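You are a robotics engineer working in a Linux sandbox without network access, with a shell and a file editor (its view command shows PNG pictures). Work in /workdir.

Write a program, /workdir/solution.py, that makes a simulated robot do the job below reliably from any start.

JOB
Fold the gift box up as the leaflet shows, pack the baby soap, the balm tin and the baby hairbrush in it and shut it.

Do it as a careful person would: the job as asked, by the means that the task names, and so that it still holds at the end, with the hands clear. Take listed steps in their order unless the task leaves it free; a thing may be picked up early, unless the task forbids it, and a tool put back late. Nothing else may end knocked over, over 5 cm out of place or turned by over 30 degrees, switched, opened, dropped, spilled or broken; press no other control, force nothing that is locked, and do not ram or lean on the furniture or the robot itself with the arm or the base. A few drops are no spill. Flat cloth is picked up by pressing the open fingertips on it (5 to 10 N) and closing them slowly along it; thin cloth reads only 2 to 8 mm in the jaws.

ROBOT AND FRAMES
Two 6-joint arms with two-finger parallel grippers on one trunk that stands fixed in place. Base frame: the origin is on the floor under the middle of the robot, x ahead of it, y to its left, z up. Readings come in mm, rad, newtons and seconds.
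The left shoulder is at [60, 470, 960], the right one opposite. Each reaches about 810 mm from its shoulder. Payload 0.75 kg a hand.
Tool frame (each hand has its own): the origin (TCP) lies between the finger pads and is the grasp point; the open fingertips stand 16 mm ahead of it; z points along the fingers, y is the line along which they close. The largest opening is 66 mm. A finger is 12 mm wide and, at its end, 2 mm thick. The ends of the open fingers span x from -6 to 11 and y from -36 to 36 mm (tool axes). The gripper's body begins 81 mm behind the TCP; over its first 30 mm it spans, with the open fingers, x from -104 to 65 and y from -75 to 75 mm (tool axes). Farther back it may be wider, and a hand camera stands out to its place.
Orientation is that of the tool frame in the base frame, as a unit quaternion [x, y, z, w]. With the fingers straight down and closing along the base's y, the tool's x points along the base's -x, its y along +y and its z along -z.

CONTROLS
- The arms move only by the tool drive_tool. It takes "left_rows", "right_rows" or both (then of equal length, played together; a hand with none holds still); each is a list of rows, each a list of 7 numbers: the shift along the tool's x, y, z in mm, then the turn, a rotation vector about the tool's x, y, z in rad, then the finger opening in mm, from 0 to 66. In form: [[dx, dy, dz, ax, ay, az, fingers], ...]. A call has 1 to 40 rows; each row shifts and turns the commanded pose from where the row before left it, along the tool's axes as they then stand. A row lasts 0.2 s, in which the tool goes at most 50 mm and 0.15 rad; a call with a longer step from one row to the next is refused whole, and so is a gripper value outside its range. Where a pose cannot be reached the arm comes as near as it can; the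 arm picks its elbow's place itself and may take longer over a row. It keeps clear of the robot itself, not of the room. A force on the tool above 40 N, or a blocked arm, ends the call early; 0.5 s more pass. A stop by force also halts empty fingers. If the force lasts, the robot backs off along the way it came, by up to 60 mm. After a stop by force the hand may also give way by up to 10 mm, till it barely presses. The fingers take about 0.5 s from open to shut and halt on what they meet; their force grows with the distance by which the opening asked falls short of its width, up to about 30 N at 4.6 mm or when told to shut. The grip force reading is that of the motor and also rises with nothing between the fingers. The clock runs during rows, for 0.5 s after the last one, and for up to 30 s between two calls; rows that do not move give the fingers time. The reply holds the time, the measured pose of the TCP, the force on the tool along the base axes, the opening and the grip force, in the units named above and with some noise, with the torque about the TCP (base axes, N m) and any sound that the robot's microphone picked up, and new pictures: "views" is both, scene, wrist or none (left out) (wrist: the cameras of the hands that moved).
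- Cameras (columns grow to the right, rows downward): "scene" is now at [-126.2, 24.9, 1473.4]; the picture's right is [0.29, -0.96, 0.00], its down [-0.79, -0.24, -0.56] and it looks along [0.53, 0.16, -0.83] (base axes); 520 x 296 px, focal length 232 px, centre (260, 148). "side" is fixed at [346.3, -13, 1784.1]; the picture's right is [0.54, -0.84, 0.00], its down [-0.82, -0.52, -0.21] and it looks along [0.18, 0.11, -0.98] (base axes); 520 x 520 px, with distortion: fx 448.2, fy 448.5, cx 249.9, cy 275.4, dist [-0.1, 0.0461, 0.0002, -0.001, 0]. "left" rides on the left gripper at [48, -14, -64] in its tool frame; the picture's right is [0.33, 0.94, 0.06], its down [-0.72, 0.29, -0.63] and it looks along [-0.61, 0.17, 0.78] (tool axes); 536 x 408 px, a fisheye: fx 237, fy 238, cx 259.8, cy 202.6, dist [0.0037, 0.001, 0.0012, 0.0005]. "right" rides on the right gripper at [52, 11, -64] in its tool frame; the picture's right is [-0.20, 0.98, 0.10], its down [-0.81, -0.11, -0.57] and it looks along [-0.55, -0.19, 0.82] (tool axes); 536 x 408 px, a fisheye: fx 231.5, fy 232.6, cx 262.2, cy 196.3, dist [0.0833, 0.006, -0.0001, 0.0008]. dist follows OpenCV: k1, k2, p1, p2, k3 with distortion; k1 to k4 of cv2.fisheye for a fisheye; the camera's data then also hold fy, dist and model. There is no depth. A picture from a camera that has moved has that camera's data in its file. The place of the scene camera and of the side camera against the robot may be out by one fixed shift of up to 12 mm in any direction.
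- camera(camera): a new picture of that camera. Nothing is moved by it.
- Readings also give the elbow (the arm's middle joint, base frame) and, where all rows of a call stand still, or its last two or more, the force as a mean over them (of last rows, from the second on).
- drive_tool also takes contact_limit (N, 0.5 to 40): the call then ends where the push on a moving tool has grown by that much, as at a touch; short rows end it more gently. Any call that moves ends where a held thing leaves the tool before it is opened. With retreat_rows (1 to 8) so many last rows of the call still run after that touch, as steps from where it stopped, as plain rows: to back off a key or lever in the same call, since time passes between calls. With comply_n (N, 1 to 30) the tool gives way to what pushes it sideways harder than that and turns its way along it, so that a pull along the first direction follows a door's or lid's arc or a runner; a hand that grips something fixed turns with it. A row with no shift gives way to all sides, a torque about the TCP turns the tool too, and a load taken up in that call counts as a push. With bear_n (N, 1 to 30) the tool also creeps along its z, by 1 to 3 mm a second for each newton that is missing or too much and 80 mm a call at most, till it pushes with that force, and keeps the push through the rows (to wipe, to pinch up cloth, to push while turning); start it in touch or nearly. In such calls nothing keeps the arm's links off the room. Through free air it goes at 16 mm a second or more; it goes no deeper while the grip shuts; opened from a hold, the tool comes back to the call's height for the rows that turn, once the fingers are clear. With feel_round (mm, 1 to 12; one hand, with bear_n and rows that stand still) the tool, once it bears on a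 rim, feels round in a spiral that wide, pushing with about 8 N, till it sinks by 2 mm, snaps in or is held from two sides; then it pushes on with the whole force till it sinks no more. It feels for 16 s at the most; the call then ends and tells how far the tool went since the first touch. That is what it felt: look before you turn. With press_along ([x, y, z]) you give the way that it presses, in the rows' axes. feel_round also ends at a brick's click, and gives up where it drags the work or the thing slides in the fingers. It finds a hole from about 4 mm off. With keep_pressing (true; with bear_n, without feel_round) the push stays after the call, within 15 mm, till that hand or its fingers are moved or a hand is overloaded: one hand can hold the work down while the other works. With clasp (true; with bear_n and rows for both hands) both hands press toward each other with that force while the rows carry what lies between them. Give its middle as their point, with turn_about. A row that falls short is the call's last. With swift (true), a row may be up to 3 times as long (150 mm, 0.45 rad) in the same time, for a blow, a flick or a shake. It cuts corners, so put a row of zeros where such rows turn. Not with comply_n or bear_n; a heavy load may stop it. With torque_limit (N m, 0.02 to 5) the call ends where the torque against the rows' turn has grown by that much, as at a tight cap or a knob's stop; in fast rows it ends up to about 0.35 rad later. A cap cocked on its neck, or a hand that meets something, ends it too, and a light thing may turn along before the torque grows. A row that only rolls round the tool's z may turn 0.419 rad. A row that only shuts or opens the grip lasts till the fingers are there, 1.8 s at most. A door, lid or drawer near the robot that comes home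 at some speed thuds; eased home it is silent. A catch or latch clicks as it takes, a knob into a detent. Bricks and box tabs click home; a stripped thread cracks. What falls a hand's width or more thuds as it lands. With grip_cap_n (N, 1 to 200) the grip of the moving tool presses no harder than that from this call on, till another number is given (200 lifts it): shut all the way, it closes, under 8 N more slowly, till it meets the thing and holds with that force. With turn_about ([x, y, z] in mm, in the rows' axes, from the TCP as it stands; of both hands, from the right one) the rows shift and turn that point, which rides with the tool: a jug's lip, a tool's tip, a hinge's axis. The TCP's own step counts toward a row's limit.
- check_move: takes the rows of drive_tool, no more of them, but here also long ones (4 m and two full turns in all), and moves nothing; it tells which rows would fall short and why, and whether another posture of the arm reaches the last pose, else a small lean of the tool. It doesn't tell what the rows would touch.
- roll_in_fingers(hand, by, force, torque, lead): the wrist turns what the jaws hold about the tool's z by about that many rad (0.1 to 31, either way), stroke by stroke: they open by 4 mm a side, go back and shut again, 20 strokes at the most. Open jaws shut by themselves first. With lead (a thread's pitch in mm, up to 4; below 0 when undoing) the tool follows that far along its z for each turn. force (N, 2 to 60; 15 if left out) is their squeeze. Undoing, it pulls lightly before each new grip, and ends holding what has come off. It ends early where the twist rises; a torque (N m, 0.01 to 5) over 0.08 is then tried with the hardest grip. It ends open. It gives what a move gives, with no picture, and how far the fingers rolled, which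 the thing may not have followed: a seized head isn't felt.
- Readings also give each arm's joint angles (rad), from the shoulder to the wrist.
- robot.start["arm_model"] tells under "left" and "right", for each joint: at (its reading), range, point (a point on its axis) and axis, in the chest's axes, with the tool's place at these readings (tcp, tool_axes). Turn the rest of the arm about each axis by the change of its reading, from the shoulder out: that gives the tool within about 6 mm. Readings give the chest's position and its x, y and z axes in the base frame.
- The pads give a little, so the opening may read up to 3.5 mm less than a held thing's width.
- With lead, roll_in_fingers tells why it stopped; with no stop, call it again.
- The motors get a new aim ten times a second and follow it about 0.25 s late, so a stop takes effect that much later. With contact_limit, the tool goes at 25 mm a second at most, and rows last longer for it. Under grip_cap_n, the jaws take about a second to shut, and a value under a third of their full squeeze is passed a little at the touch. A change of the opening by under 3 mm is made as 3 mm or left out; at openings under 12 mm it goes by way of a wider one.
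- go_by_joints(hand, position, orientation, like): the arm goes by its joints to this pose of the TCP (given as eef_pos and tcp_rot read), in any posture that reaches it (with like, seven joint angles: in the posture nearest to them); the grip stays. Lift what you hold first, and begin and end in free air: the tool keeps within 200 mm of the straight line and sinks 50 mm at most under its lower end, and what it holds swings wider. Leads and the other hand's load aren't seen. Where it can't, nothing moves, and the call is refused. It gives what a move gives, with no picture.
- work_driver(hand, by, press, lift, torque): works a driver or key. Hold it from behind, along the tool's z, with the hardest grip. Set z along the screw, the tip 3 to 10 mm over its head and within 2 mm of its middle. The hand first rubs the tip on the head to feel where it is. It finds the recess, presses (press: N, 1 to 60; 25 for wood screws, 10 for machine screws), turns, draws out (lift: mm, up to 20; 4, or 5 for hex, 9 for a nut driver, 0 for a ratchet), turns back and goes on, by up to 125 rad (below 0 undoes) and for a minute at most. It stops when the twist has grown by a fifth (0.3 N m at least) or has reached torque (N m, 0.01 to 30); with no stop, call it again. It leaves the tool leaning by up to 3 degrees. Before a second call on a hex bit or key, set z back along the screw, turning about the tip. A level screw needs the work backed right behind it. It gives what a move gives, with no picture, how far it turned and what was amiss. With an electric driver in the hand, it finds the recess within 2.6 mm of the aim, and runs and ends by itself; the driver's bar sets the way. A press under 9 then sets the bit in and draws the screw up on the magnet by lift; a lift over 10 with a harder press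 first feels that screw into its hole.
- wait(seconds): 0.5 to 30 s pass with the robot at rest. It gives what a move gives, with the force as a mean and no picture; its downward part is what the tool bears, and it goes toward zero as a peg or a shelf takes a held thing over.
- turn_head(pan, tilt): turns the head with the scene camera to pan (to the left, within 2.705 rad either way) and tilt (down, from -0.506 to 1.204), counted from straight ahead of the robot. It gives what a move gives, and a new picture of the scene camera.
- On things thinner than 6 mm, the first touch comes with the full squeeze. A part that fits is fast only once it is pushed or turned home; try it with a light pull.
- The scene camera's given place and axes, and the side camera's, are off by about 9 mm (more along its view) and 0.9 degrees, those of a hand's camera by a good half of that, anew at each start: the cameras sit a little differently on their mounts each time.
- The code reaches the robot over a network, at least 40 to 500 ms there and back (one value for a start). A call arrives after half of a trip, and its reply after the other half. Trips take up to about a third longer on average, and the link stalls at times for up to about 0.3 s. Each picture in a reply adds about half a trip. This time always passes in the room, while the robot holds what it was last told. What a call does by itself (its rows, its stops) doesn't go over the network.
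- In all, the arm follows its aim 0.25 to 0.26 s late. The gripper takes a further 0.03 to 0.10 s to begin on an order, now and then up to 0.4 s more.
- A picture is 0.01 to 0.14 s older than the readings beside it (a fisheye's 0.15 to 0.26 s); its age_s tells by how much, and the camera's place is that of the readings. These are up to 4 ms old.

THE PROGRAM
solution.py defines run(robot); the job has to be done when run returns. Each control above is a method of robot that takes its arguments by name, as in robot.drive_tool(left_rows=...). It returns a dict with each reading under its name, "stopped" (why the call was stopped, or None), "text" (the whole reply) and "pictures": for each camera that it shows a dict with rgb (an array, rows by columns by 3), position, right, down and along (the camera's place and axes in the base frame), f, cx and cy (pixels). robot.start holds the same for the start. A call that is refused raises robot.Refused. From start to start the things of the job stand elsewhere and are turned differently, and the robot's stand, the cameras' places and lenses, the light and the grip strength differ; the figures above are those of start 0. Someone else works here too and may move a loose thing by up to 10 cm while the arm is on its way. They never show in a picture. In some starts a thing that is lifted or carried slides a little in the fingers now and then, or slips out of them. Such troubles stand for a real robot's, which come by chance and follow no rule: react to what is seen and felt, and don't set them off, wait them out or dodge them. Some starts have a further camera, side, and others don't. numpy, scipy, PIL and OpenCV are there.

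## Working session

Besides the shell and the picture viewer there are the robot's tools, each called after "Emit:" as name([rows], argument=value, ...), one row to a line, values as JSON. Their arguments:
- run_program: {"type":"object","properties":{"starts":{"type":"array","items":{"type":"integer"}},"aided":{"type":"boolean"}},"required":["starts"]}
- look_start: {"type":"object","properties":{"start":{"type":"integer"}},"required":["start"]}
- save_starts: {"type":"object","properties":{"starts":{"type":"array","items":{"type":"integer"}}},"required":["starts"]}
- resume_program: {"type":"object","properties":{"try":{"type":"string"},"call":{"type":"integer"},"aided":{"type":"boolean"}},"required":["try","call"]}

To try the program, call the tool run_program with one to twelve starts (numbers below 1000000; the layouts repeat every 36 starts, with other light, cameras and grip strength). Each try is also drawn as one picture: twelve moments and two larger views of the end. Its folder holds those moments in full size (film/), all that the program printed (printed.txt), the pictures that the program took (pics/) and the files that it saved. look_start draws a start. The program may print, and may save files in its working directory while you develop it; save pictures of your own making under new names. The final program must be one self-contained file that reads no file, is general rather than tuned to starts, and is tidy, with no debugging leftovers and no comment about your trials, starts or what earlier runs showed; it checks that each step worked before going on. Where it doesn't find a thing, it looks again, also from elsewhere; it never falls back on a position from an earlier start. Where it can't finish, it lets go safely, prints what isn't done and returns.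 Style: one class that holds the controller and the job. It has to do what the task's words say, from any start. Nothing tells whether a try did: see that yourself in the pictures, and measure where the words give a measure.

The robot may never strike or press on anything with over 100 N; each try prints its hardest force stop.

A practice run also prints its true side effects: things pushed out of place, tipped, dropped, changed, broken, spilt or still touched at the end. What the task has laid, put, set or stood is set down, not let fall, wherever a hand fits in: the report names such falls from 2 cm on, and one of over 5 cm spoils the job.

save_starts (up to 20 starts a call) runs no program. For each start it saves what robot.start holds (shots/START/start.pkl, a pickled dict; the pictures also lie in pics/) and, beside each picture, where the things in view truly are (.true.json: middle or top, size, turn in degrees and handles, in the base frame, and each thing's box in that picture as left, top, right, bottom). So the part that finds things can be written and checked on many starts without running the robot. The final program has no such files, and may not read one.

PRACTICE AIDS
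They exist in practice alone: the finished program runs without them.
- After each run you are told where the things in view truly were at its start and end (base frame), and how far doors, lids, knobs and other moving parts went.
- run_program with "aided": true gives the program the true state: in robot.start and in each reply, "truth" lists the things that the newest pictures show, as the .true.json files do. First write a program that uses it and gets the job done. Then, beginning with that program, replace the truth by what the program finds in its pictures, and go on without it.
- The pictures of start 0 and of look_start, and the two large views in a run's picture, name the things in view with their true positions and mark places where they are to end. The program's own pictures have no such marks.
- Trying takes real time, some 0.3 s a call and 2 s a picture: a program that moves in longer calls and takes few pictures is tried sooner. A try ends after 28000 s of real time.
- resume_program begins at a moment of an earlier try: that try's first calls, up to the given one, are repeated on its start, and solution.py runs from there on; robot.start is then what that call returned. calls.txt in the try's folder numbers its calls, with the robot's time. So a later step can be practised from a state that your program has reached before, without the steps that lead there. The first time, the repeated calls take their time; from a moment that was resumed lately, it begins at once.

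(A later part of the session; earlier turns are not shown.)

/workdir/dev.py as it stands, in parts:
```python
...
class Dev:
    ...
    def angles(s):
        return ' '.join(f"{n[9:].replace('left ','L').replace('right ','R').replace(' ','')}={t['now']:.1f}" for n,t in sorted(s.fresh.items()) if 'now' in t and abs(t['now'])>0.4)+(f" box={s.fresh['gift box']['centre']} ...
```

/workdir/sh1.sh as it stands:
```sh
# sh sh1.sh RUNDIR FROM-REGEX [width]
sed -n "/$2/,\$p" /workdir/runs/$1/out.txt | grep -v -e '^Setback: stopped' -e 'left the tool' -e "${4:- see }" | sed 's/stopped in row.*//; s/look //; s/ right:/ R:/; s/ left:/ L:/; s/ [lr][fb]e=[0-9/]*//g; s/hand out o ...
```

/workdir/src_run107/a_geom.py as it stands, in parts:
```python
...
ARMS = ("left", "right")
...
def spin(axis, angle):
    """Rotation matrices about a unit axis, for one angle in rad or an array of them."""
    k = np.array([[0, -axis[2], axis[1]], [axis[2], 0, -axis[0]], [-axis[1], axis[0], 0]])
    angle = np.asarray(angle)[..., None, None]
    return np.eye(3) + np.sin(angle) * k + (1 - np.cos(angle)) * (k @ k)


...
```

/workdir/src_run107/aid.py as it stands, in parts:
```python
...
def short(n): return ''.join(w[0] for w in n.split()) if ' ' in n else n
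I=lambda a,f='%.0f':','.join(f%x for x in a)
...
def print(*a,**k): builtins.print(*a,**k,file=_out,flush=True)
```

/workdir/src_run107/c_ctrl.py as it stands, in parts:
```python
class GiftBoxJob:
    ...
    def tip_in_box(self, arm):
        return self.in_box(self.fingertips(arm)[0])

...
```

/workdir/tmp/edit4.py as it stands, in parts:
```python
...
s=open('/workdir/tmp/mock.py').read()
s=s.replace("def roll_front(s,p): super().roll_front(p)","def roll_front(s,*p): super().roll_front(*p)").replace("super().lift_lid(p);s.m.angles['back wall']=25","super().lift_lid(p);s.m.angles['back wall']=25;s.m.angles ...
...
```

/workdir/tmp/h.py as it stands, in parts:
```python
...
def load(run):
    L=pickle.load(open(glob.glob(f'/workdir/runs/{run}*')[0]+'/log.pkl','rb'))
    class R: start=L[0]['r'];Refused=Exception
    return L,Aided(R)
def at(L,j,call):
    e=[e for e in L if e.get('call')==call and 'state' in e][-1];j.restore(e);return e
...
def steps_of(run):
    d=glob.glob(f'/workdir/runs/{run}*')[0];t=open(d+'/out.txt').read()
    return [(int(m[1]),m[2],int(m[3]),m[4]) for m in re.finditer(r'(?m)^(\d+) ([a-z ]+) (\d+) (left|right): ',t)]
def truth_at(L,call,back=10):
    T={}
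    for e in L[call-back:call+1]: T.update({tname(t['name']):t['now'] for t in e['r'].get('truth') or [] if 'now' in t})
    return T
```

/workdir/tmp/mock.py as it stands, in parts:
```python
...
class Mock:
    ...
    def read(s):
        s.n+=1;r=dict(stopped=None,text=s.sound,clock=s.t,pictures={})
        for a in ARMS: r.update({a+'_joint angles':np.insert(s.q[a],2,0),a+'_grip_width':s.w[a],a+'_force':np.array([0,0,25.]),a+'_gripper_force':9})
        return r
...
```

```bash
cd /workdir && cat src/a_geom.py
```

```text
"""Folds a roll-end gift box, packs three things in it and shuts it, with two soft arms.

Lengths are in mm, forces in N and hinge angles in degrees. The box frame has its origin in
the middle of the box's floor, y toward the lid and z up.
"""
import re
from collections import Counter, namedtuple
from itertools import product

import cv2
import numpy as np
from scipy.linalg import block_diag
from scipy.ndimage import map_coordinates
from scipy.optimize import least_squares
from scipy.spatial import ConvexHull, cKDTree
from scipy.spatial.distance import cdist
from scipy.spatial.transform import Rotation

X, Y, Z = np.eye(3)
ZERO = np.zeros(3)

# The arms.
ARMS = ("left", "right")
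OTHER = {"left": "right", "right": "left"}
MIRROR = {"left": -1.0, "right": 1.0}
SHOULDER = {"left": np.array([60.0, 470, 960]), "right": np.array([60.0, -470, 960])}
UPPER_ARM, FOREARM, HAND, CRANK = np.hypot(300, 59.55), 300.0, 199.74, np.arctan2(59.55, 300)
JOINT_LOW = np.array([-1.6, -1.2, 0.55, -2.3, 0.25, -2.9])    # off the stops and the singular postures
JOINT_HIGH = np.array([1.9, 1.17, 2.9, 2.3, 2.1, 2.9])
STIFFNESS = np.array([70, 265, 270, 80, 90, 40]) * 1e3        # N mm per rad
LAG = np.r_[np.zeros(6), 0, -21, -14, -45, -94, 0, 0.5, 15, 7, 2.2, 3.8, 1.6, np.zeros(6)] * 1e-3   # see lag_terms
LAG_SPREAD = np.r_[[8e3] * 3, [20] * 3, 0, 5, 5, 40, 30, 0, 1.5, 4, 3, 2, 2, 2, 1.5, [3] * 5] * 1e-3
WORK_PLACE = np.array([400.0, 0, 800])
PARKED = np.array([0.25, -0.55, 2.0, 0.0, 1.6, 0.0])
TIP = np.array([3.5, 0.0, 16.0])                              # between the fingers' ends, tool frame
GENTLE, FIRM = 9, 200                                         # caps on the grip's force
PLATE_EDGE, PLATE_TOP = 195.0, 835.0                          # the plate that carries the arms

# Where the fingertips are to be, how the hand is turned and opened, and how it pushes there.
Way = namedtuple("Way", "tip rot grip push", defaults=(0.0, ZERO))
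Panel = namedtuple("Panel", "parent hinge axis outline")
Thing = namedtuple("Thing", "centre heading size")
# A step of the job: its name, its planning and its doing, what both are told, and the hinges that it may move.
Step = namedtuple("Step", "title plan act details moved")


def mirrored(outline):
    return [(-x, y) for x, y in outline[::-1]]


def whole(half):
    return half + mirrored(half)


# The blank. Floor and back wall both turn about the crease between them, which stays on the table.
CARD, WALL = 3.0, 49.0
SIDE = [(86.5, -88.2), (135.5, -88.2), (135.5, 88.2), (86.5, 88.2)]
FRONT_EAR = [(90.5, -147.3), (123.5, -147.3), (133.6, -127.4), (133.6, -88.2), (90.5, -88.2)]
BACK_EAR = [(90.5, 88.2), (133.6, 88.2), (133.6, 126.1), (123.5, 146.1), (90.5, 146.1)]
WING = [(82, 147.5), (96.6, 153.7), (108.8, 167.3), (122.8, 192.9), (122.8, 292.6), (82, 309)]
PANELS = {
    "floor": Panel(None, 91.5 * Y, -X, whole([(86.5, -91.6), (86.5, 91.5)])),
    "left side": Panel("floor", -86.5 * X, Y, mirrored(SIDE)),
    "right side": Panel("floor", 86.5 * X, -Y, SIDE),
    "left front ear": Panel("left side", -88.2 * Y, -X, mirrored(FRONT_EAR)),
    "right front ear": Panel("right side", -88.2 * Y, -X, FRONT_EAR),
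    "left back ear": Panel("left side", 88.2 * Y, X, mirrored(BACK_EAR)),
    "right back ear": Panel("right side", 88.2 * Y, X, BACK_EAR),
    "front wall": Panel("floor", -91.6 * Y, -X, whole([(87.5, -140.7), (87.5, -91.6)])),
    "wall top": Panel("front wall", -140.7 * Y, -X, whole([(84, -147.5), (84, -140.7)])),
    "inner wall": Panel("wall top", -147.5 * Y, -X, whole(
        [(29.8, -193.6), (31.8, -196.5), (63.3, -196.5), (65.3, -193.6), (80.8, -193.6), (83.6, -147.5)])),
    "back wall": Panel(None, 91.5 * Y, X, whole([(87.5, 91.5), (87.5, 140.5)])),
    "lid": Panel("back wall", 140.5 * Y, X, whole([(82, 140.5), (82, 315.9)])),
    "left wing": Panel("lid", -82 * X, Y, mirrored(WING)),
    "right wing": Panel("lid", 82 * X, -Y, WING),
    "flap": Panel("lid", 313.8 * Y, X, whole([(77.8, 313.8), (65.1, 356)])),
}


def unit(v):
    return v / (np.linalg.norm(v, axis=-1, keepdims=True) + 1e-12)


def spin(axis, angle):
    """Rotation matrices about a unit axis, for one angle in rad or an array of them."""
    k = np.array([[0, -axis[2], axis[1]], [axis[2], 0, -axis[0]], [-axis[1], axis[0], 0]])
    angle = np.asarray(angle)[..., None, None]
    return np.eye(3) + np.sin(angle) * k + (1 - np.cos(angle)) * (k @ k)


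def turn(axis, degrees):
    return spin(axis, np.radians(degrees))


def rotvec(matrix):
    return Rotation.from_matrix(matrix).as_rotvec()


def bearing(v):
    return np.degrees(np.arctan2(v[1], v[0]))


def pointing(heading, lean=0.0, sway=0.0, roll=0.0):
    """Fingers down, with their ends leant toward a heading and swayed to its left, rolled about themselves."""
    return turn(Z, heading) @ turn(Y, -lean) @ turn(X, sway) @ turn(Z, roll) @ np.diag([-1.0, 1, -1])


def forward(arm, q):
    """TCP, tool axes, joint places and joint axes for joint angles q of shape (..., 6)."""
    m, q = MIRROR[arm], np.moveaxis(q, -1, 0)
    waist = spin(Z, m * q[0])
    elbow = SHOULDER[arm] + (waist @ spin(Y, q[1] + CRANK))[..., 2] * UPPER_ARM
    fore = waist @ spin(Y, q[1] + q[2]) @ spin(Z, m * q[3])
    wrist = elbow + fore[..., 2] * FOREARM
    rot = fore @ spin(Y, q[4]) @ spin(Z, m * q[5])
    shoulder = np.broadcast_to(SHOULDER[arm], wrist.shape)
    places = np.stack([shoulder, shoulder, elbow, wrist, wrist, wrist], -2)
    axes = np.stack([m * waist[..., 2], waist[..., 1], waist[..., 1],
                     m * fore[..., 2], fore[..., 1], m * rot[..., 2]], -2)
    return wrist + rot[..., 2] * HAND, rot, places, axes


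def inverse(arm, tcp, rot):
    """Joint angles, elbow up and wrist bent down; a pose out of reach gives a straight elbow."""
    m, d = MIRROR[arm], tcp - rot[..., 2] * HAND - SHOULDER[arm]
    span = np.linalg.norm(d, axis=-1)
    waist, slope = np.arctan2(d[..., 1], d[..., 0]), np.arccos(d[..., 2] / span)
    upper = slope - np.arccos(np.clip((UPPER_ARM ** 2 + span ** 2 - FOREARM ** 2) / (2 * UPPER_ARM * span), -1, 1))
    fore = slope + np.arccos(np.clip((FOREARM ** 2 + span ** 2 - UPPER_ARM ** 2) / (2 * FOREARM * span), -1, 1))
    w = np.swapaxes(spin(Z, waist) @ spin(Y, fore), -1, -2) @ rot
    return np.stack([m * waist, upper - CRANK, fore - upper + CRANK, m * np.arctan2(w[..., 1, 2], w[..., 0, 2]),
                     np.arccos(np.clip(w[..., 2, 2], -1, 1)), m * np.arctan2(w[..., 2, 1], -w[..., 2, 0])], -1)


def lag_terms(arm, q, sense):
    """How the joints' lag depends on an error in the commanded pose, on sag, on friction and on a local rest."""
    tcp, _, places, axes = forward(arm, q)
    jacobian = np.hstack([np.cross(axes, WORK_PLACE - places), axes]).T
    masses = np.array([0.3 * places[1] + 0.7 * places[2], (places[2] + places[3]) / 2, (places[3] + tcp) / 2])
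    moments = -np.cross(axes[:, None], masses - places[:, None])[..., 2] / 1000
    weight = (moments * [[0, 0, 0], [1, 1, 1], [0, 1, 1], [0, 0, 1], [0, 0, 1], [0, 0, 0]]).sum(1)
    return np.hstack([np.linalg.inv(jacobian), np.diag(weight), np.diag(sense), np.eye(6)])


def hand_balls():
    """Balls that cover a hand: x, y, z, radius, and the share of the opening by which y grows."""
    balls = [(3.5 - 0.07 * d, s * (0.8 + 0.2 * d), 16 - d, 3.5 + 0.27 * d, s / 2)
             for d in (8, 20, 36, 56, 80) for s in (-1, 1)]
    balls += [(-7, s * 20, -92, 27, s / 2) for s in (-1, 1)]
    balls += [(-7, y, -100, 30, 0) for y in (-36, 0, 36)]
    balls += [(-82, 0, -104, 31, 0), (-50, 0, -112, 22, 0), (52, 0, -74, 27, 0),
              (0, 0, -135, 38, 0), (0, 0, -190, 38, 0)]
    return np.array(balls)


HAND_BALLS = hand_balls()
FINGER_BALLS = 8                                              # the first balls, which may touch the work
FOREARM_BALLS = np.linspace(0.15, 1, 6)[:, None]
RADII = np.r_[HAND_BALLS[:, 3], np.full(len(FOREARM_BALLS), 38.0)]


def arm_balls(arm, q, grip=66.0):
    """The middles of the balls that cover a hand and its forearm."""
    tcp, rot, places, _ = forward(arm, q)
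    local = HAND_BALLS[:, :3] + np.asarray(grip)[..., None, None] * HAND_BALLS[:, 4:] * Y
    elbow, wrist = places[..., 2:3, :], places[..., 3:4, :]
    hand = tcp[..., None, :] + local @ np.swapaxes(rot, -1, -2)
    return np.concatenate([hand, wrist + FOREARM_BALLS * (elbow - wrist)], -2)


def panel_frames(pose, angles):
    """For each panel the rotation and shift that take its flat outline to where it now is."""
    frames, table = {}, (spin(Z, pose[3]), np.array(pose[:3], float))
    for name, panel in PANELS.items():
        rot, shift = frames.get(panel.parent, table)
        fold = turn(panel.axis, angles.get(name, 0.0))
        frames[name] = (rot @ fold, shift + rot @ (panel.hinge - fold @ panel.hinge))
    return frames


def card_distance(points, frames):
    """Distance from points to the nearest of these panels, each taken as a rectangle."""
    nearest = np.full(points.shape[:-1], np.inf)
    for name, (rot, shift) in frames.items():
        outline = np.pad(PANELS[name].outline, ((0, 0), (0, 1)))
        local = (points - shift) @ rot
        nearest = np.minimum(nearest, np.linalg.norm(local - np.clip(local, outline.min(0), outline.max(0)), axis=-1))
    return nearest


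def plate_distance(points):
    over = np.stack([points[..., 0] - PLATE_EDGE, points[..., 2] - PLATE_TOP], -1)
    return np.linalg.norm(np.maximum(over, 0), axis=-1) + np.minimum(over.max(-1), 0)


class Setback(Exception):
    """A step did not go as planned."""


def shifted(way, by):
    return way._replace(tip=way.tip + by)


def drawn_back(way):
    """Where an open hand has a good view of what it is to take."""
    return shifted(way, 25 * Z - 42 * way.rot[:, 2])._replace(grip=66.0)


def overhang(rot):
    """How far the lowest corner of a fingertip lies below the middle of its inner edge."""
    return 4.85 * abs(rot[2, 0]) + 1.56 * abs(rot[2, 1])


def finger_section(rot, up, height):
    """The corners of the shut fingers' section at this height over their tip, from the tip."""
    corners = np.array(list(product((-4.85, 4.85), (-1.56, 1.56), (0,)))) @ rot.T
    edges = np.array(list(product((-0.349, 0.209), (-0.416, 0.416), (-1,)))) @ rot.T
    return corners + edges * np.maximum((height - corners @ up) / np.maximum(edges @ up, 0.1), 0)[:, None]


def outline_of(thing):
    """Points all over the top and the bottom of a loose thing."""
    grid = np.array(list(product(np.linspace(-0.5, 0.5, 7), (-0.5, 0, 0.5), (-0.5, 0.5))))
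    grid[:, :2] /= np.maximum(1, np.hypot(*grid.T[:2]) / (0.5 if thing.size[0] == thing.size[1] else 1))[:, None]
    return thing.centre + (grid * thing.size) @ turn(Z, thing.heading).T


def distance_to(thing, points):
    """Distance from points to a loose thing, seen from above."""
    radius = thing.size[0] / 2 * (thing.size[0] == thing.size[1])
    beyond = abs((points - thing.centre) @ turn(Z, thing.heading)) - thing.size / 2 + radius
    return np.linalg.norm(np.maximum(beyond[..., :2], 0), axis=-1) - radius


def crowding(room):
    """The cost of having only so much room."""
    return np.where(room > 3, (np.maximum(30 - room, 0) / 8) ** 2, np.inf)


HOLD_POSTURES = np.array(list(product((0, 15, 27, 36, 44, 52), (-30, -15, 0, 15, 30), range(-135, 136, 45)))).T
HOLD_TURNS = pointing(0, *HOLD_POSTURES)
HOLD_COSTS = (HOLD_POSTURES[0] / 35) ** 2 + (HOLD_POSTURES[1] / 30) ** 2 + (HOLD_POSTURES[2] / 150) ** 2
ANY_POSTURES = np.array([(heading, lean, 0, roll) for lean in (0, 15, 27, 36, 44) for roll in range(0, 360, 45)
                         for heading in range(0, 360, 30 if lean else 360)]).T
ANY_TURNS, ANY_COSTS = pointing(*ANY_POSTURES), (ANY_POSTURES[1] / 25) ** 2
BALANCE = 65.0                                                # y of the flat box's centre of mass

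# Panels that are folded while their neighbour lies flat: middle of the crease, way out, width, places along the edge,
# and how far they have to be bent to stay as they should when they spring back.
Fold = namedtuple("Fold", "middle out width places overbend")
FLAT_FOLDS = {
    "left side": Fold(-86.5 * X, -X, 49, [-50, -25, 0, 25, 50], 167),
    "right side": Fold(86.5 * X, X, 49, [-50, -25, 0, 25, 50], 167),
    "inner wall": Fold(-147.5 * Y, -Y, 46.1, [-12, 0, 12], 147),
    "left wing": Fold(-82 * X + 243 * Y, -X, 40.8, [-30, 0, 30], 172),
    "right wing": Fold(82 * X + 243 * Y, X, 40.8, [-30, 0, 30], 172),
    "flap": Fold(313.8 * Y, Y, 42.2, [-30, 0, 30], 100),
}
EARS = {f"{hand} side": (f"{hand} front ear", f"{hand} back ear") for hand in ("right", "left")}
FREE_FLOOR = np.array([[0, 8], [68, 68]])                     # middle and half size
FRONT = ("front wall", "left front ear", "right front ear")
# Where the finished walls can be pinched: x, y, the heading of the jaws, and how far the hand may sway.
WALL_GRASPS = [(x, -88.2, 90, 40) for x in (-30, 0, 30)] + [(x, y, 0, 30) for x in (-86.5, 86.5) for y in (-25, 10)]
BITE_TILT, RELEASE_TILT, BITE_PRESS = 35.0, 42.0, 25.0
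# The leading fingertip's way down the inner wall, from the front crease: y, z, lean, opening, push along y and z.
TUCK_PATH = [(4, 66, 30, 44, 6, -3), (12, 64, 30, 44, 7, -6), (19, 58, 30, 44, 4, -7), (26, 49, 28, 44, 2, -6),
             (33, 38, 20, 39, 0, -4), (36, 25, 10, 39, 0, -3), (33, 14, 2, 35, 0, -3), (30, 4, -3, 32, 0, -3),
             (29, 3, -3, 30, 0, -1)]
Jaws = namedtuple("Jaws", "crease out rot")


def astride(jaws, heel, tilt, opening):
    """The way that has one finger on the card, so far out from a crease, and the other raised by a tilt."""
    raised = turn(np.cross(jaws.out, Z), tilt)
    rot = raised @ jaws.rot
    return Way(jaws.crease + heel * jaws.out + (CARD / 2 + overhang(rot)) * Z + opening / 2 * raised @ jaws.out,
               rot, opening)
```

```bash
cd /workdir && export OMP_NUM_THREADS=1 && cat > tmp/c12.py <<'EOF'
# shut step traces: python tmp/c12.py RUNS
exec(open('/workdir/tmp/h.py').read())
for run in sys.argv[1:]:
    L,j=load(run)
    S=[s for s in steps_of(run) if s[1]=='shut the lid']
    if not S: continue
    end=S[0][0];c=max(e['call'] for e in L[:end] if e.get('mark')=='look');at(L,j,c)
    T=truth_at(L,c)
    print(run,I(j.pose*[1,1,1,57.3]),*[f"{short(k)}={j.angles[k]:.0f}/{v:.0f}" for k,v in T.items() if k in('back wall','lid','flap','left wing','right wing')])
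    out=[]
    for i in range(end-7,end-1):
        r=L[i]['r']
        if 'left_force' in r: j.reading=r;R=spin(Z,j.pose[3]);out.append(' '.join(f"({I(j.tip_in_box(a)[1:])})F({I((np.array(r[a+'_force'])@R)[1:])})" for a in ARMS))
    print('   ',' | '.join(out[1:]))
    del L
EOF
python tmp/c12.py 107_start2{16,18,20,21,28,33,34,35,37,38,39,40}
```

```text
107_start216 493,-29,740,2 bw=32/34 lw=91/90 flap=44/43 lid=1/-1
    (67,54)F(4,1) (-122,77)F(-1,1) | (67,55)F(4,2) (-80,55)F(-4,-0) | (63,48)F(5,11) (-81,51)F(-5,-2) | (64,43)F(-0,3) (-167,106)F(1,-1) | (62,33)F(3,14) (-167,106)F(1,-1)
107_start218 449,-99,753,15 bw=29/34 lw=93/93 flap=46/49 lid=5/-1 rw=100/98
    (65,57)F(5,2) (-120,76)F(-1,0) | (64,59)F(4,2) (-77,56)F(-3,2) | (60,51)F(6,14) (-82,52)F(-6,-3) | (62,42)F(-1,4) (-167,101)F(0,-2) | (62,36)F(0,14) (-167,101)F(0,-1)
107_start220 411,42,745,-16 bw=28/33 lw=96/97 flap=43/43 lid=5/-1 rw=96/95
    (64,54)F(1,2) (-123,78)F(-2,2) | (65,55)F(2,5) (-80,57)F(-5,-1) | (63,48)F(5,14) (-82,52)F(-7,-4) | (64,40)F(0,4) (-167,104)F(1,-2) | (62,34)F(2,14) (-167,104)F(3,-1)
107_start221 479,-42,735,32 bw=35/37 lw=95/95 flap=55/32 rw=94/96 lid=1/-1
    (64,58)F(4,2) (-118,69)F(-1,1) | (63,62)F(9,9) (-76,53)F(-4,-1) | (57,59)F(9,16) (-81,51)F(-7,-3) | (60,49)F(1,9) (-162,95)F(-0,-2) | (56,49)F(7,21) (-162,95)F(0,-1)
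107_start228 399,32,743,-0 bw=32/37 lid=4/-1 flap=66/65 lw=96/96 rw=99/97
    (65,55)F(3,2) (-113,63)F(-2,1) | (64,57)F(4,6) (-78,56)F(-5,-1) | (60,50)F(4,16) (-79,53)F(-6,-4) | (62,42)F(1,4) (-157,91)F(2,-1) | (61,32)F(1,12) (-157,91)F(2,-2)
107_start233 402,24,734,5 bw=32/34 rw=98/96 lid=-0/-1 flap=65/64 lw=94/96
    (65,55)F(3,2) (-112,64)F(-1,1) | (64,56)F(4,3) (-79,56)F(-3,0) | (61,51)F(8,17) (-81,51)F(-6,-4) | (61,44)F(-1,3) (-158,90)F(2,-2) | (61,34)F(3,13) (-158,90)F(2,-2)
107_start234 399,36,732,1 bw=31/34 lw=96/96 lid=1/-1 flap=47/45 rw=102/98
    (64,55)F(0,2) (-120,74)F(-2,1) | (64,57)F(3,3) (-79,56)F(-4,1) | (62,52)F(7,18) (-81,50)F(-8,-4) | (64,41)F(0,4) (-166,100)F(2,-2) | (62,35)F(1,13) (-166,100)F(2,-0)
107_start235 419,41,741,4 bw=30/35 lid=5/-1 rw=101/99 flap=67/67 lw=96/96
    (64,56)F(2,2) (-112,62)F(3,-2) | (63,57)F(4,6) (-78,55)F(-5,-1) | (60,54)F(4,17) (-80,53)F(-6,-3) | (63,45)F(-0,3) (-157,89)F(3,-1) | (63,34)F(1,12) (-157,89)F(1,-1)
107_start237 416,23,739,6 bw=31/34 rw=97/96 flap=67/67 lw=99/97 lid=2/-1
    (64,55)F(2,2) (-112,62)F(-1,1) | (63,57)F(4,5) (-78,56)F(-3,-2) | (59,53)F(7,18) (-79,52)F(-6,-4) | (61,43)F(-2,4) (-156,89)F(1,-2) | (63,34)F(1,15) (-156,90)F(2,-2)
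107_start238 443,27,741,6 bw=30/35 lw=95/97 lid=4/-1 flap=67/66 rw=96/94
    (65,55)F(3,2) (-113,63)F(-2,0) | (64,56)F(4,7) (-80,54)F(-4,-1) | (58,50)F(9,17) (-83,50)F(-7,-4) | (59,42)F(1,4) (-160,89)F(1,-2) | (57,34)F(1,12) (-160,89)F(2,-2)
107_start239 402,37,746,-3 bw=29/34 lid=5/-1 rw=98/97 flap=64/64 lw=96/97
    (66,55)F(2,2) (-112,64)F(2,-2) | (65,56)F(5,7) (-80,56)F(-4,-2) | (62,48)F(5,14) (-81,54)F(-7,-3) | (62,42)F(1,3) (-159,89)F(2,-1) | (61,33)F(1,10) (-159,89)F(2,-2)
107_start240 435,22,744,1 bw=30/34 lid=4/-1 rw=95/96 flap=64/65 lw=97/97
    (65,55)F(3,1) (-112,64)F(1,-2) | (65,56)F(4,5) (-77,55)F(-4,-1) | (61,51)F(8,19) (-80,51)F(-7,-4) | (61,40)F(-0,3) (-156,89)F(1,-1) | (60,33)F(1,13) (-156,89)F(2,-1)
```

```bash
cd /workdir && for s in 216 218 220 221 228 233 234 235 237 238 239 240; do echo -n "$s: "; grep -E '^[0-9]+ (flap|set the tray down) ' runs/107_start$s/out.txt | grep -o 'flap=[-0-9/]*' | tr '\n' ' '; echo; done; sh sh1.sh 107_start221 'back wall' 150 | head -24
```

```text
216: flap=17/23 flap=43 
218: flap=35/26 flap=49 
220: flap=5/19 flap=9/33 flap=11/42 flap=44 
221: flap=31/25 flap=65/32 flap=65/32 
228: flap=13/24 flap=37 flap=65 
233: flap=12/20 flap=36 flap=69/65 
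234: flap=18/22 flap=44 
235: flap=19/23 flap=34 flap=69/67 
237: flap=1 flap=15/20 flap=35 flap=67 
238: flap=12/18 flap=36 flap=67 
239: flap=9/20 flap=36/34 flap=64 
240: flap=14/22 flap=39/37 flap=66 
769 back wall 3 R: 779 d(4,0,0,0) floor=36 rs=88
794 right wing 0 L: 803 rw=22/20
814 right wing 0 L: 823 rw=36
834 right wing 0 L: 844 floor=36 bw=0 rw=68
858 right wing 0 L: 867 floor=35 bw=-0 rw=97
868 tow from 434,-56,735,31 gap 41,-4,0,-1 2 left
885 look
900 left wing 5 L: 909 lw=20
919 left wing 5 L: 928 lw=37/35
939 left wing 4 L: 948 floor=35 bw=-0 lw=71/69
960 left wing 4 L: 969 floor=34 bw=-0 lw=94
983 flap 0 L: 992 floor=34 fw=86 bw=0 flap=31/25
1003 flap 0 L: 1012 floor=34 rs=92/89 fw=86/89 bw=-1 flap=65/32
1018 set the tray down 1 R: 1027 d(5,13,0,1) floor=-0 fw=89 flap=65/32
1043 laid brush 494,-81,31
1043 pack the brush 1 R: 1052 flap=64/32
1071 laid brush 502,-75,31
1071 pack the brush 1 R: 1080 flap=62/32
1099 laid soap 471,9,212
1099 pack the soap 1 R: 1108 flap=60/32
1126 laid tin 441,-56,272
1126 pack the tin 1 R: 1135 flap=55/32
1163 shut the lid 3 L: 1176 d(11,-13,-0,-2) rs=92/89 bw=47/50 lid=47/44 rw=97 flap=59/65
1188 shut the lid 14 L: Setback: the card jams
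```

```bash
cd /workdir && cat src/d_see.py
```

```text
    # ---- Fitting the box and the arms to pictures

    def snap(self, name):
        self.reading = self.robot.wait(seconds=0.5)
        return self.view_of(name, self.robot.camera(camera=name)["pictures"][name])

    def view_of(self, name, picture):
        joints = self.joints(name) if name in ARMS else None
        if name not in self.bracket:
            tcp, rot = forward(name, joints)[:2] if name in ARMS else (WORK_PLACE - TIP, np.eye(3))
            axes, self.lens[name] = camera_axes(picture), {key: value for key, value in picture.items() if key != "rgb"}
            self.bracket[name] = (tcp + rot @ TIP - picture["position"]) @ axes, rot.T @ axes
        return self.without_hand(View(name, picture, joints, np.zeros(6), *find_features(picture)))

    def without_hand(self, view):
        if view.name not in self.blind:
            return view
        rims, dots = (found[sample(self.blind[view.name], found) == 0] for found in (view.rims, view.dots))
        return view._replace(rims=rims, dots=dots)

    def without_slots(self, view):
        """The table, seen through the slots in the floor, looks like a dotted edge."""
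        slots = self.pixels(view, self.pose[:3] + SLOTS @ spin(Z, self.pose[3]).T)
        return view._replace(dots=view.dots[cdist(view.dots, slots).min(1) > 6])

    def eye(self, view):
        """The true place and axes of the camera that took a view."""
        pivot, rot = self.fingertips(view.name, view.joints) if view.name in ARMS else (WORK_PLACE, np.eye(3))
        (ahead, turned), error = self.bracket[view.name], self.mount[view.name] + view.nudge
        axes = rot @ turned @ Rotation.from_rotvec(error[3:]).as_matrix()
        return pivot - axes @ (ahead + error[:3]), axes

    def pixels(self, view, points):
        place, axes = self.eye(view)
        return to_pixels(view.picture, (points - place) @ axes)

    def find_fingers(self, arm, views):
        """What is dark in all of a hand's views is the hand, and tells where the camera sits against the fingers."""
        light = np.percentile([view.picture["rgb"].max(2) for view in views], 80, axis=0)
        light = cv2.GaussianBlur(light, (0, 0), 0.7)
        dark = cv2.morphologyEx(np.uint8(light < 62), cv2.MORPH_OPEN, disc(3))
        rims, picture, (ahead, axes) = find_rims(dark, light), views[0].picture, self.bracket[arm]
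        self.blind[arm] = cv2.dilate(cv2.morphologyEx(dark, cv2.MORPH_CLOSE, disc(31)), disc(13))
        for gate in (50, 35, 20, 10, 6, 4, 4):
            points, normals = finger_outline(picture, TIP - axes @ (ahead + self.mount[arm][:3]), axes)

            def seen(shift):
                return to_pixels(picture, (points - TIP) @ axes + ahead + shift)

            tree = cKDTree(rims * [1, 1, 2 * gate, 2 * gate])
            gap, near = tree.query(np.c_[seen(self.mount[arm][:3]), 2 * gate * normals])
            self.mount[arm][:3] = least_squares(
                lambda shift: np.r_[((seen(shift) - rims[near, :2]) * normals).sum(1)[gap < gate], shift / 10],
                self.mount[arm][:3], loss="cauchy", f_scale=gate / 5).x
        return (gap < gate).mean()

    def match(self, views, gate):
        ends = edge_ends(self.pose, self.angles)
        return [match_card(view, *self.eye(view), ends, gate) for view in views]

    def misses(self, views, matches):
        ends = edge_ends(self.pose, self.angles)
        return np.concatenate([off_edges(view, *self.eye(view), ends[:, edges], rays)
                               for view, (rays, edges) in zip(views, matches)])

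    def support(self, views, gate=3.0):
        """How many rims and dots the card explains as it is believed to be."""
        return np.exp(-2 * (self.misses(views, self.match(views, gate)) / gate) ** 2).sum()

    def fit(self, views, unknowns, gates):
        """Gauss-Newton steps with narrowing gates. An unknown is its holder and key, its expected value and its spread."""
        count = len(unknowns)
        unknowns = unknowns + [(view.nudge, k, 0, NUDGE[k]) for view in views for k in range(6)]
        for gate in gates:
            matches = self.match(views, gate)
            misses, slopes = self.misses(views, matches), []
            for together in [[unknown] for unknown in unknowns[:count]] + [unknowns[count + k::6] for k in range(6)]:
                for holder, key, _, spread in together:
                    holder[key] += spread / 1000
                slopes.append(1000 * (self.misses(views, matches) - misses))
                for holder, key, _, spread in together:
                    holder[key] -= spread / 1000
            slopes, cuts = np.array(slopes).T, np.cumsum([len(rays) for rays, _ in matches])[:-1]
            slopes = np.hstack([slopes[:, :count], block_diag(*np.split(slopes[:, count:], cuts))])
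            weighted = slopes.T / ((gate / 3) ** 2 + misses ** 2)
            strain = np.array([(holder[key] - expected) / spread for holder, key, expected, spread in unknowns])
            doubt = np.linalg.inv(weighted @ slopes + np.eye(len(unknowns)))
            for (holder, key, _, spread), step in zip(unknowns, doubt @ (weighted @ misses + strain)):
                holder[key] -= spread * step
        return np.sqrt(np.diag(doubt))[:count] * [unknown[3] for unknown in unknowns[:count]]

    def pose_unknowns(self, spread, height=0.01):
        return [(self.pose, k, self.pose[k], s) for k, s in enumerate((spread, spread, height, spread / 200))]

    def arm_unknowns(self):
        unknowns = [(self.mount["scene"], k, 0, s) for k, s in enumerate((15, 15, 15, 0.015, 0.015, 0.015))]
        for arm in ARMS:
            unknowns += [(self.offsets[arm], k, 0, np.radians(s)) for k, s in enumerate((1, 0.6, 0.6, 3, 3, 4))]
            unknowns += [(self.shift[arm], k, 0, s) for k, s in enumerate((12, 4, 3))]
            unknowns += [(self.mount[arm], k, 0, 0.008) for k in (3, 4, 5)]
        return unknowns

    # ---- Finding things on the table

    def from_above(self, view, image, grid):
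        """An image of a view as it lies on a level grid."""
        pixels = np.float32(self.pixels(view, grid))
        return cv2.remap(image, pixels[..., 0], pixels[..., 1], cv2.INTER_LINEAR)

    def find_box(self, view, *guesses):
        """Search the table for the box's outline as the head sees it, folded as believed or as one of the guesses."""
        middle, found = np.array([450, 150, self.pose[2]]), []
        grid = level_grid(middle, (420, 780), 4)
        card = self.from_above(view, view.card, grid)
        for yaw, guess in product(np.radians(np.arange(-80, 81, 5)), ({}, *guesses)):
            if not (guesses or self.rolled()) or abs(yaw - self.pose[3]) < 0.4:
                cover, _ = draw_card(view.picture, *self.eye(view), edge_ends([*middle, yaw], self.angles | guess))
                shape = self.from_above(view, np.float32(cover), grid)
                _, score, _, at = cv2.minMaxLoc(cv2.filter2D(card, -1, shape, borderType=cv2.BORDER_CONSTANT))
                found.append((score, shape.sum(), self.angles | guess, *grid[at[::-1]][:2], yaw))
        score, area, self.angles, *self.pose[[0, 1, 3]] = max(found, key=lambda f: f[0])
        self.fit([view], self.pose_unknowns(30), (8, 5, 3, 2, 2))
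        return score / area

    def find_table(self, view):
        """The near and side edges of the table: round the box and round the largest stretch that shows no edges."""
        light = np.log(np.float32(view.picture["rgb"]) + 20)
        edges = np.linalg.norm(cv2.GaussianBlur(light, (0, 0), 1) - cv2.GaussianBlur(light, (0, 0), 2), axis=2)
        grid = level_grid(np.array([400, 0, self.pose[2]]), (180, 620), 4)
        calm = np.uint8(self.from_above(view, cv2.GaussianBlur(edges, (0, 0), 1.2) + (view.card >= 0), grid) < 0.026)
        _, parts = cv2.connectedComponents(cv2.erode(calm, disc(11), borderValue=0))
        largest = np.bincount(parts[(parts > 0) & (abs(grid[..., 1]) < 400)]).argmax()
        card = edge_ends(self.pose, self.angles)[0]
        points = np.vstack([grid[cv2.dilate(np.uint8(parts == largest), disc(19)) > 0], card - 15 * unit(card - self.pose[:3])])
        sides = ConvexHull(points[:, :2]).equations
        self.table = sides[sides[:, 0] < 0.35]

    def on_table(self, points):
        """How far within the table's outline points are."""
        return -(points[..., :2] @ self.table[:, :2].T + self.table[:, 2]).max(-1)

    def find_leaflet(self, view):
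        """Where the leaflet stands, from the two large green drawings that are side by side at its foot."""
        place, axes = self.eye(view)
        cover, _ = draw_card(view.picture, place, axes, edge_ends(self.pose, self.angles))
        count, parts = cv2.connectedComponents(np.uint8((view.card > 0) & (cv2.dilate(cover, disc(7)) == 0)))
        rays = [to_rays(view.picture, np.argwhere(parts == k)[:, ::-1]) @ axes.T for k in range(1, count)]
        patches = [place + r * (self.pose[2] + 42 - place[2]) / r[:, 2:] for r in rays]
        patches = sorted((p for p in patches if np.linalg.norm(p[0] - self.pose[:3]) < 800), key=len)[-2:]
        if len(patches) == 2:
            middle, across = (patches[0].mean(0) + patches[1].mean(0)) / 2, patches[0].mean(0) - patches[1].mean(0)
            back = unit(np.cross(Z, across) * (np.cross(Z, across) @ (middle - place)))
            grid = np.array(list(product((0, 50, 100, 150, 190), np.linspace(-230, 230, 22), np.linspace(0, 270, 13))))
            grid = grid[grid @ [1, 0, 0.5] <= 190]            # it leans back on its stand
            self.leaflet = middle - 34 * back - 42 * Z + grid @ [back, unit(across), Z + 0.5 * back]

    def cues(self, view, name, grid, cell):
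        """On a level grid: the tints against the table, what is light on the card, and the edges of both."""
        free = np.ones_like(view.card, np.uint8)
        for points in [self.leaflet] + [outline_of(thing) for other, thing in self.things.items() if other != name]:
            if len(points):
                cv2.fillConvexPoly(free, cv2.convexHull(np.int32(self.pixels(view, points) + 0.5)), 0)
        if view.name in self.blind:
            free &= cv2.erode(self.blind[view.name], disc(13)) == 0
        cover, _ = draw_card(view.picture, *self.eye(view), edge_ends(self.pose, self.angles))
        red, green, _ = cv2.split(cv2.morphologyEx(np.float32(view.picture["rgb"]), cv2.MORPH_CLOSE, disc(3)))
        light = cv2.GaussianBlur(np.clip((red - 0.55 * green - 6) / 18, 0, 1), (0, 0), 1)
        image, light, table, card = (np.float32(np.atleast_3d(self.from_above(view, layer, grid))) for layer in (
            tints(view.picture["rgb"]), light, cv2.erode(free & (light > 0.2), disc(7)), cv2.erode(free & cover, disc(3))))
        table[self.on_table(grid) < -50] = 0
        calm = table * (1.001 - card) * (1.01 - image[..., 3:])
        ground, share = (cv2.GaussianBlur(part, (0, 0), 40 / cell) + part.mean((0, 1)) / 50 for part in (image * calm, calm))
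        field = np.where(card, edge_field(light, 0.015 * cell), table * edge_field(image[..., :3], 0.004 * cell))
        return (image - ground / (share[..., None] + 1e-6)) * table, light * card, field

    def sightings(self, view, name, middle, reach, cell, headings):
        """The places that look most like a thing in colour and outline, as (likeness, thing), best first."""
        grid, place = level_grid(np.r_[middle[:2], self.pose[2] + SIZES[name][2] - 1], reach, cell), self.eye(view)[0]
        image, light, field = self.cues(view, name, grid, cell)
        lightness, shape = (0.4, 0.6) if view.name in ARMS else (1, 0.5)      # a hand sees sharper, but casts shadows
        weights = np.float32([lightness, 4, 2, 0.35])
        scores, slant = [], (middle - place) / (place[2] - middle[2])
        for drawn, near in (draw_thing(name, heading, slant, cell) for heading in headings):
            body = np.clip(2 * drawn[..., 3:] - 1, 0, 1)
            colour = np.maximum(likeness(image * weights, drawn * weights, near), likeness(light, body, near) - 0.2)
            scores.append((1 - shape) * colour + shape * outline_match(field, body))
        scores = np.array(scores)
        best = scores.max(0) * np.interp(self.on_table(grid), (-30, -20, 8, 16), (0, 0.7, 0.7, 1))
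        peaks = sorted(map(tuple, np.argwhere((best == cv2.dilate(best, disc(15))) & (best > 0.25))), key=lambda at: -best[at])
        return [(best[at], Thing(grid[at] - SIZES[name][2] / 2 * Z, headings[scores[:, at[0], at[1]].argmax()], np.array(SIZES[name])))
                for at in peaks[:5]]

    # ---- Looking

    def head_view(self):
        self.park_both()
        return self.snap("scene")

    def still_view(self):
        """A view of the head once the card has stopped springing back."""
        view = self.head_view()
        for _ in range(6):
            self.reading = self.robot.wait(seconds=12)
            before, view = view, self.snap("scene")
            if not cv2.erode(np.uint8(abs(view.card - before.card) > 1.5), disc(3)).any():
                break
        return view

    def in_sight(self, arm, directions):
        """Whether directions in a tool's axes are in its camera's picture, clear of the open fingers."""
        (ahead, axes), lens = self.bracket[arm], self.lens[arm]
        eye, off = TIP - axes @ (ahead + self.mount[arm][:3]), to_pixels(lens, directions @ axes) - [lens["cx"], lens["cy"]]
        at = eye + directions * (12 - eye[0]) / np.minimum(directions[..., :1], -0.001)
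        clear = (at[..., 2] > 14) | (abs(at[..., 1]) < np.interp(at[..., 2], (-55, 10), (0, 24)))
        return clear & (abs(off[..., 1]) < 182) & (np.linalg.norm(off, axis=-1) < 240)

    def outlooks(self, arm, eyes, points, weights=None):
        """Options for holding an open hand's camera at one of these (cost, place), by how many points it sees."""
        options = []
        for own, eye in eyes:
            shares = np.average(self.in_sight(arm, unit(points - eye) @ ANY_TURNS), 1, weights)
            options += [(own + cost / 2 + 20 * (1 - share), [Way(eye + rot @ EYE_TO_TIP, rot, 66.0)], None)
                        for rot, cost, share in zip(ANY_TURNS, ANY_COSTS, shares) if share > 0.3]
        return self.rate(arm, options, self.standing())

    def hand_view(self, eye, points, weights=None):
        """A picture of points from about this place, by whichever hand suits."""
        eyes = [(np.hypot(x, y) / 12, np.add(eye, (x, y, 0))) for x, y in product((-90, -45, 0, 45), (-70, 0, 70))]
        best = [(cost + 2 * self.parked(arm), arm, option[1][0])
                for arm in ARMS for cost, option, _ in self.outlooks(arm, eyes, points, weights)[:1]]
        if not best:
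            raise Setback("no hand can look there")
        _, arm, way = min(best)
        self.park(OTHER[arm])
        self.reach(arm, way)
        return self.snap(arm)

    def calibrate(self, count, heights):
        """Look at the flat box in unlike postures, to learn how the arms and cameras differ from their readings."""
        views = [self.head_view()]
        self.find_box(views[0])
        before, outline = self.pose.copy(), edge_ends(np.zeros(4), self.angles)[0]
        eyes = self.in_box(np.array(list(product((300, 390, 480), range(-150, 351, 100), self.pose[2] + np.array(heights)))))
        eyes = [(np.hypot(eye[0], eye[1] - 60) / 80, eye) for eye in eyes]
        for arm in ARMS:
            costs, _, postures = zip(*self.outlooks(arm, eyes, outline[::6]))
            costs, postures, apart, own = np.array(costs), np.vstack(postures), 3.0, []
            for _ in range(count):
                q = postures[np.argmax(apart - costs / 6)]
                apart = np.minimum(apart, np.linalg.norm((postures - q) * [3, 3, 2, 1, 1.5, 0.7], axis=1))
                self.forget_lag(arm, np.r_[18:24])
                self.travel(arm, q, 66.0)
                self.learn_lag(arm)
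                own.append(self.snap(arm))
            self.park(arm)
            self.find_fingers(arm, own)
            views += map(self.without_hand, own)
        self.find_box(self.head_view())
        if np.linalg.norm(self.pose - before) > 5:
            raise Setback("the box was moved")
        self.fit(views, self.pose_unknowns(30, 30) + self.arm_unknowns(), (80, 70, 60, 45, 30, 20, 12, 8, 5, 3, 3))
        for arm in ARMS:
            if np.median([self.support([view]) for view in views if view.name == arm]) < 40:
                raise Setback("a hand's pictures do not fit the box")

    def scan(self, views, guesses):
        """Set some hinges to the one of these guesses that explains the views best."""
        def merit(guess):
            self.angles.update(guess)
            ends = edge_ends(self.pose, self.angles)
            area = sum(view.card[draw_card(view.picture, *self.eye(view), ends)[0] > 0].sum() for view in views)
            return self.support(views, 4) + area / 70 - 0.03 * sum(abs(guess[name] - before[name]) for name in guess)

        before = dict(self.angles)
        self.angles.update(max(guesses, key=merit))

    def look(self, *moved):
        """Find the box, and measure its pose and its hinges, of which the named ones may be anywhere."""
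        head, before = self.still_view() if "back wall" in moved else self.head_view(), self.pose.copy()
        self.find_box(head, *ROUGH_GUESSES.get(moved[:1], ()))
        poses = [before] + [self.pose.copy()] * bool(np.linalg.norm((self.pose - before) * [1, 1, 1, 200]) > 8)
        self.pose, name = poses[-1].copy(), moved[0] if moved else "left side"
        rot, shift = panel_frames(np.zeros(4), self.angles)[name]
        out, along = unit(PANELS[name].hinge), abs(PANELS[name].axis)
        crease = shift + rot @ (PANELS[name].hinge + along * np.r_[np.mean(PANELS[name].outline, 0), 0])
        points = edge_points(edge_ends(np.zeros(4), self.angles))[::14]
        weights = np.exp(-(np.linalg.norm(points - crease - 30 * out, axis=1) / 120) ** 2) + 0.05
        top = points[:, 2].max() + 35 * (len(moved) > 1 and self.angles["back wall"] > 10)
        above = np.r_[crease[:2], max(195, top + 115)]
        self.measure([head] + [self.hand_view(above + by, points, weights) for by in (-80 * out, 25 * out - 60 * along)], poses, moved)
        self.find_things(head)
        self.check_contents()

    def measure(self, views, poses, moved):
        """Fit the box to views, beginning at each of these poses, and keep the best."""
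        before, found = self.angles | (TRAY if self.rolled() else {}), []
        for self.pose in poses:
            self.angles = dict(before)
            self.fit(views, self.pose_unknowns(8), (20, 12, 7, 4))
            clean = [self.without_slots(view) for view in views]
            for name in moved + moved[:-1]:
                self.scan(clean, GUESSES[name])
            free = {hinge for name in moved for hinge in GUESSES[name][0]}
            hinges = [(self.angles, name, self.angles[name], 5 if name in free else 2.5) for name in free | set(self.standing())]
            self.fit(clean, self.pose_unknowns(4) + hinges, (8, 6, 4, 3, 2))
            found.append((self.support(clean), self.pose, self.angles))
        _, self.pose, self.angles = max(found, key=lambda f: f[0])
```

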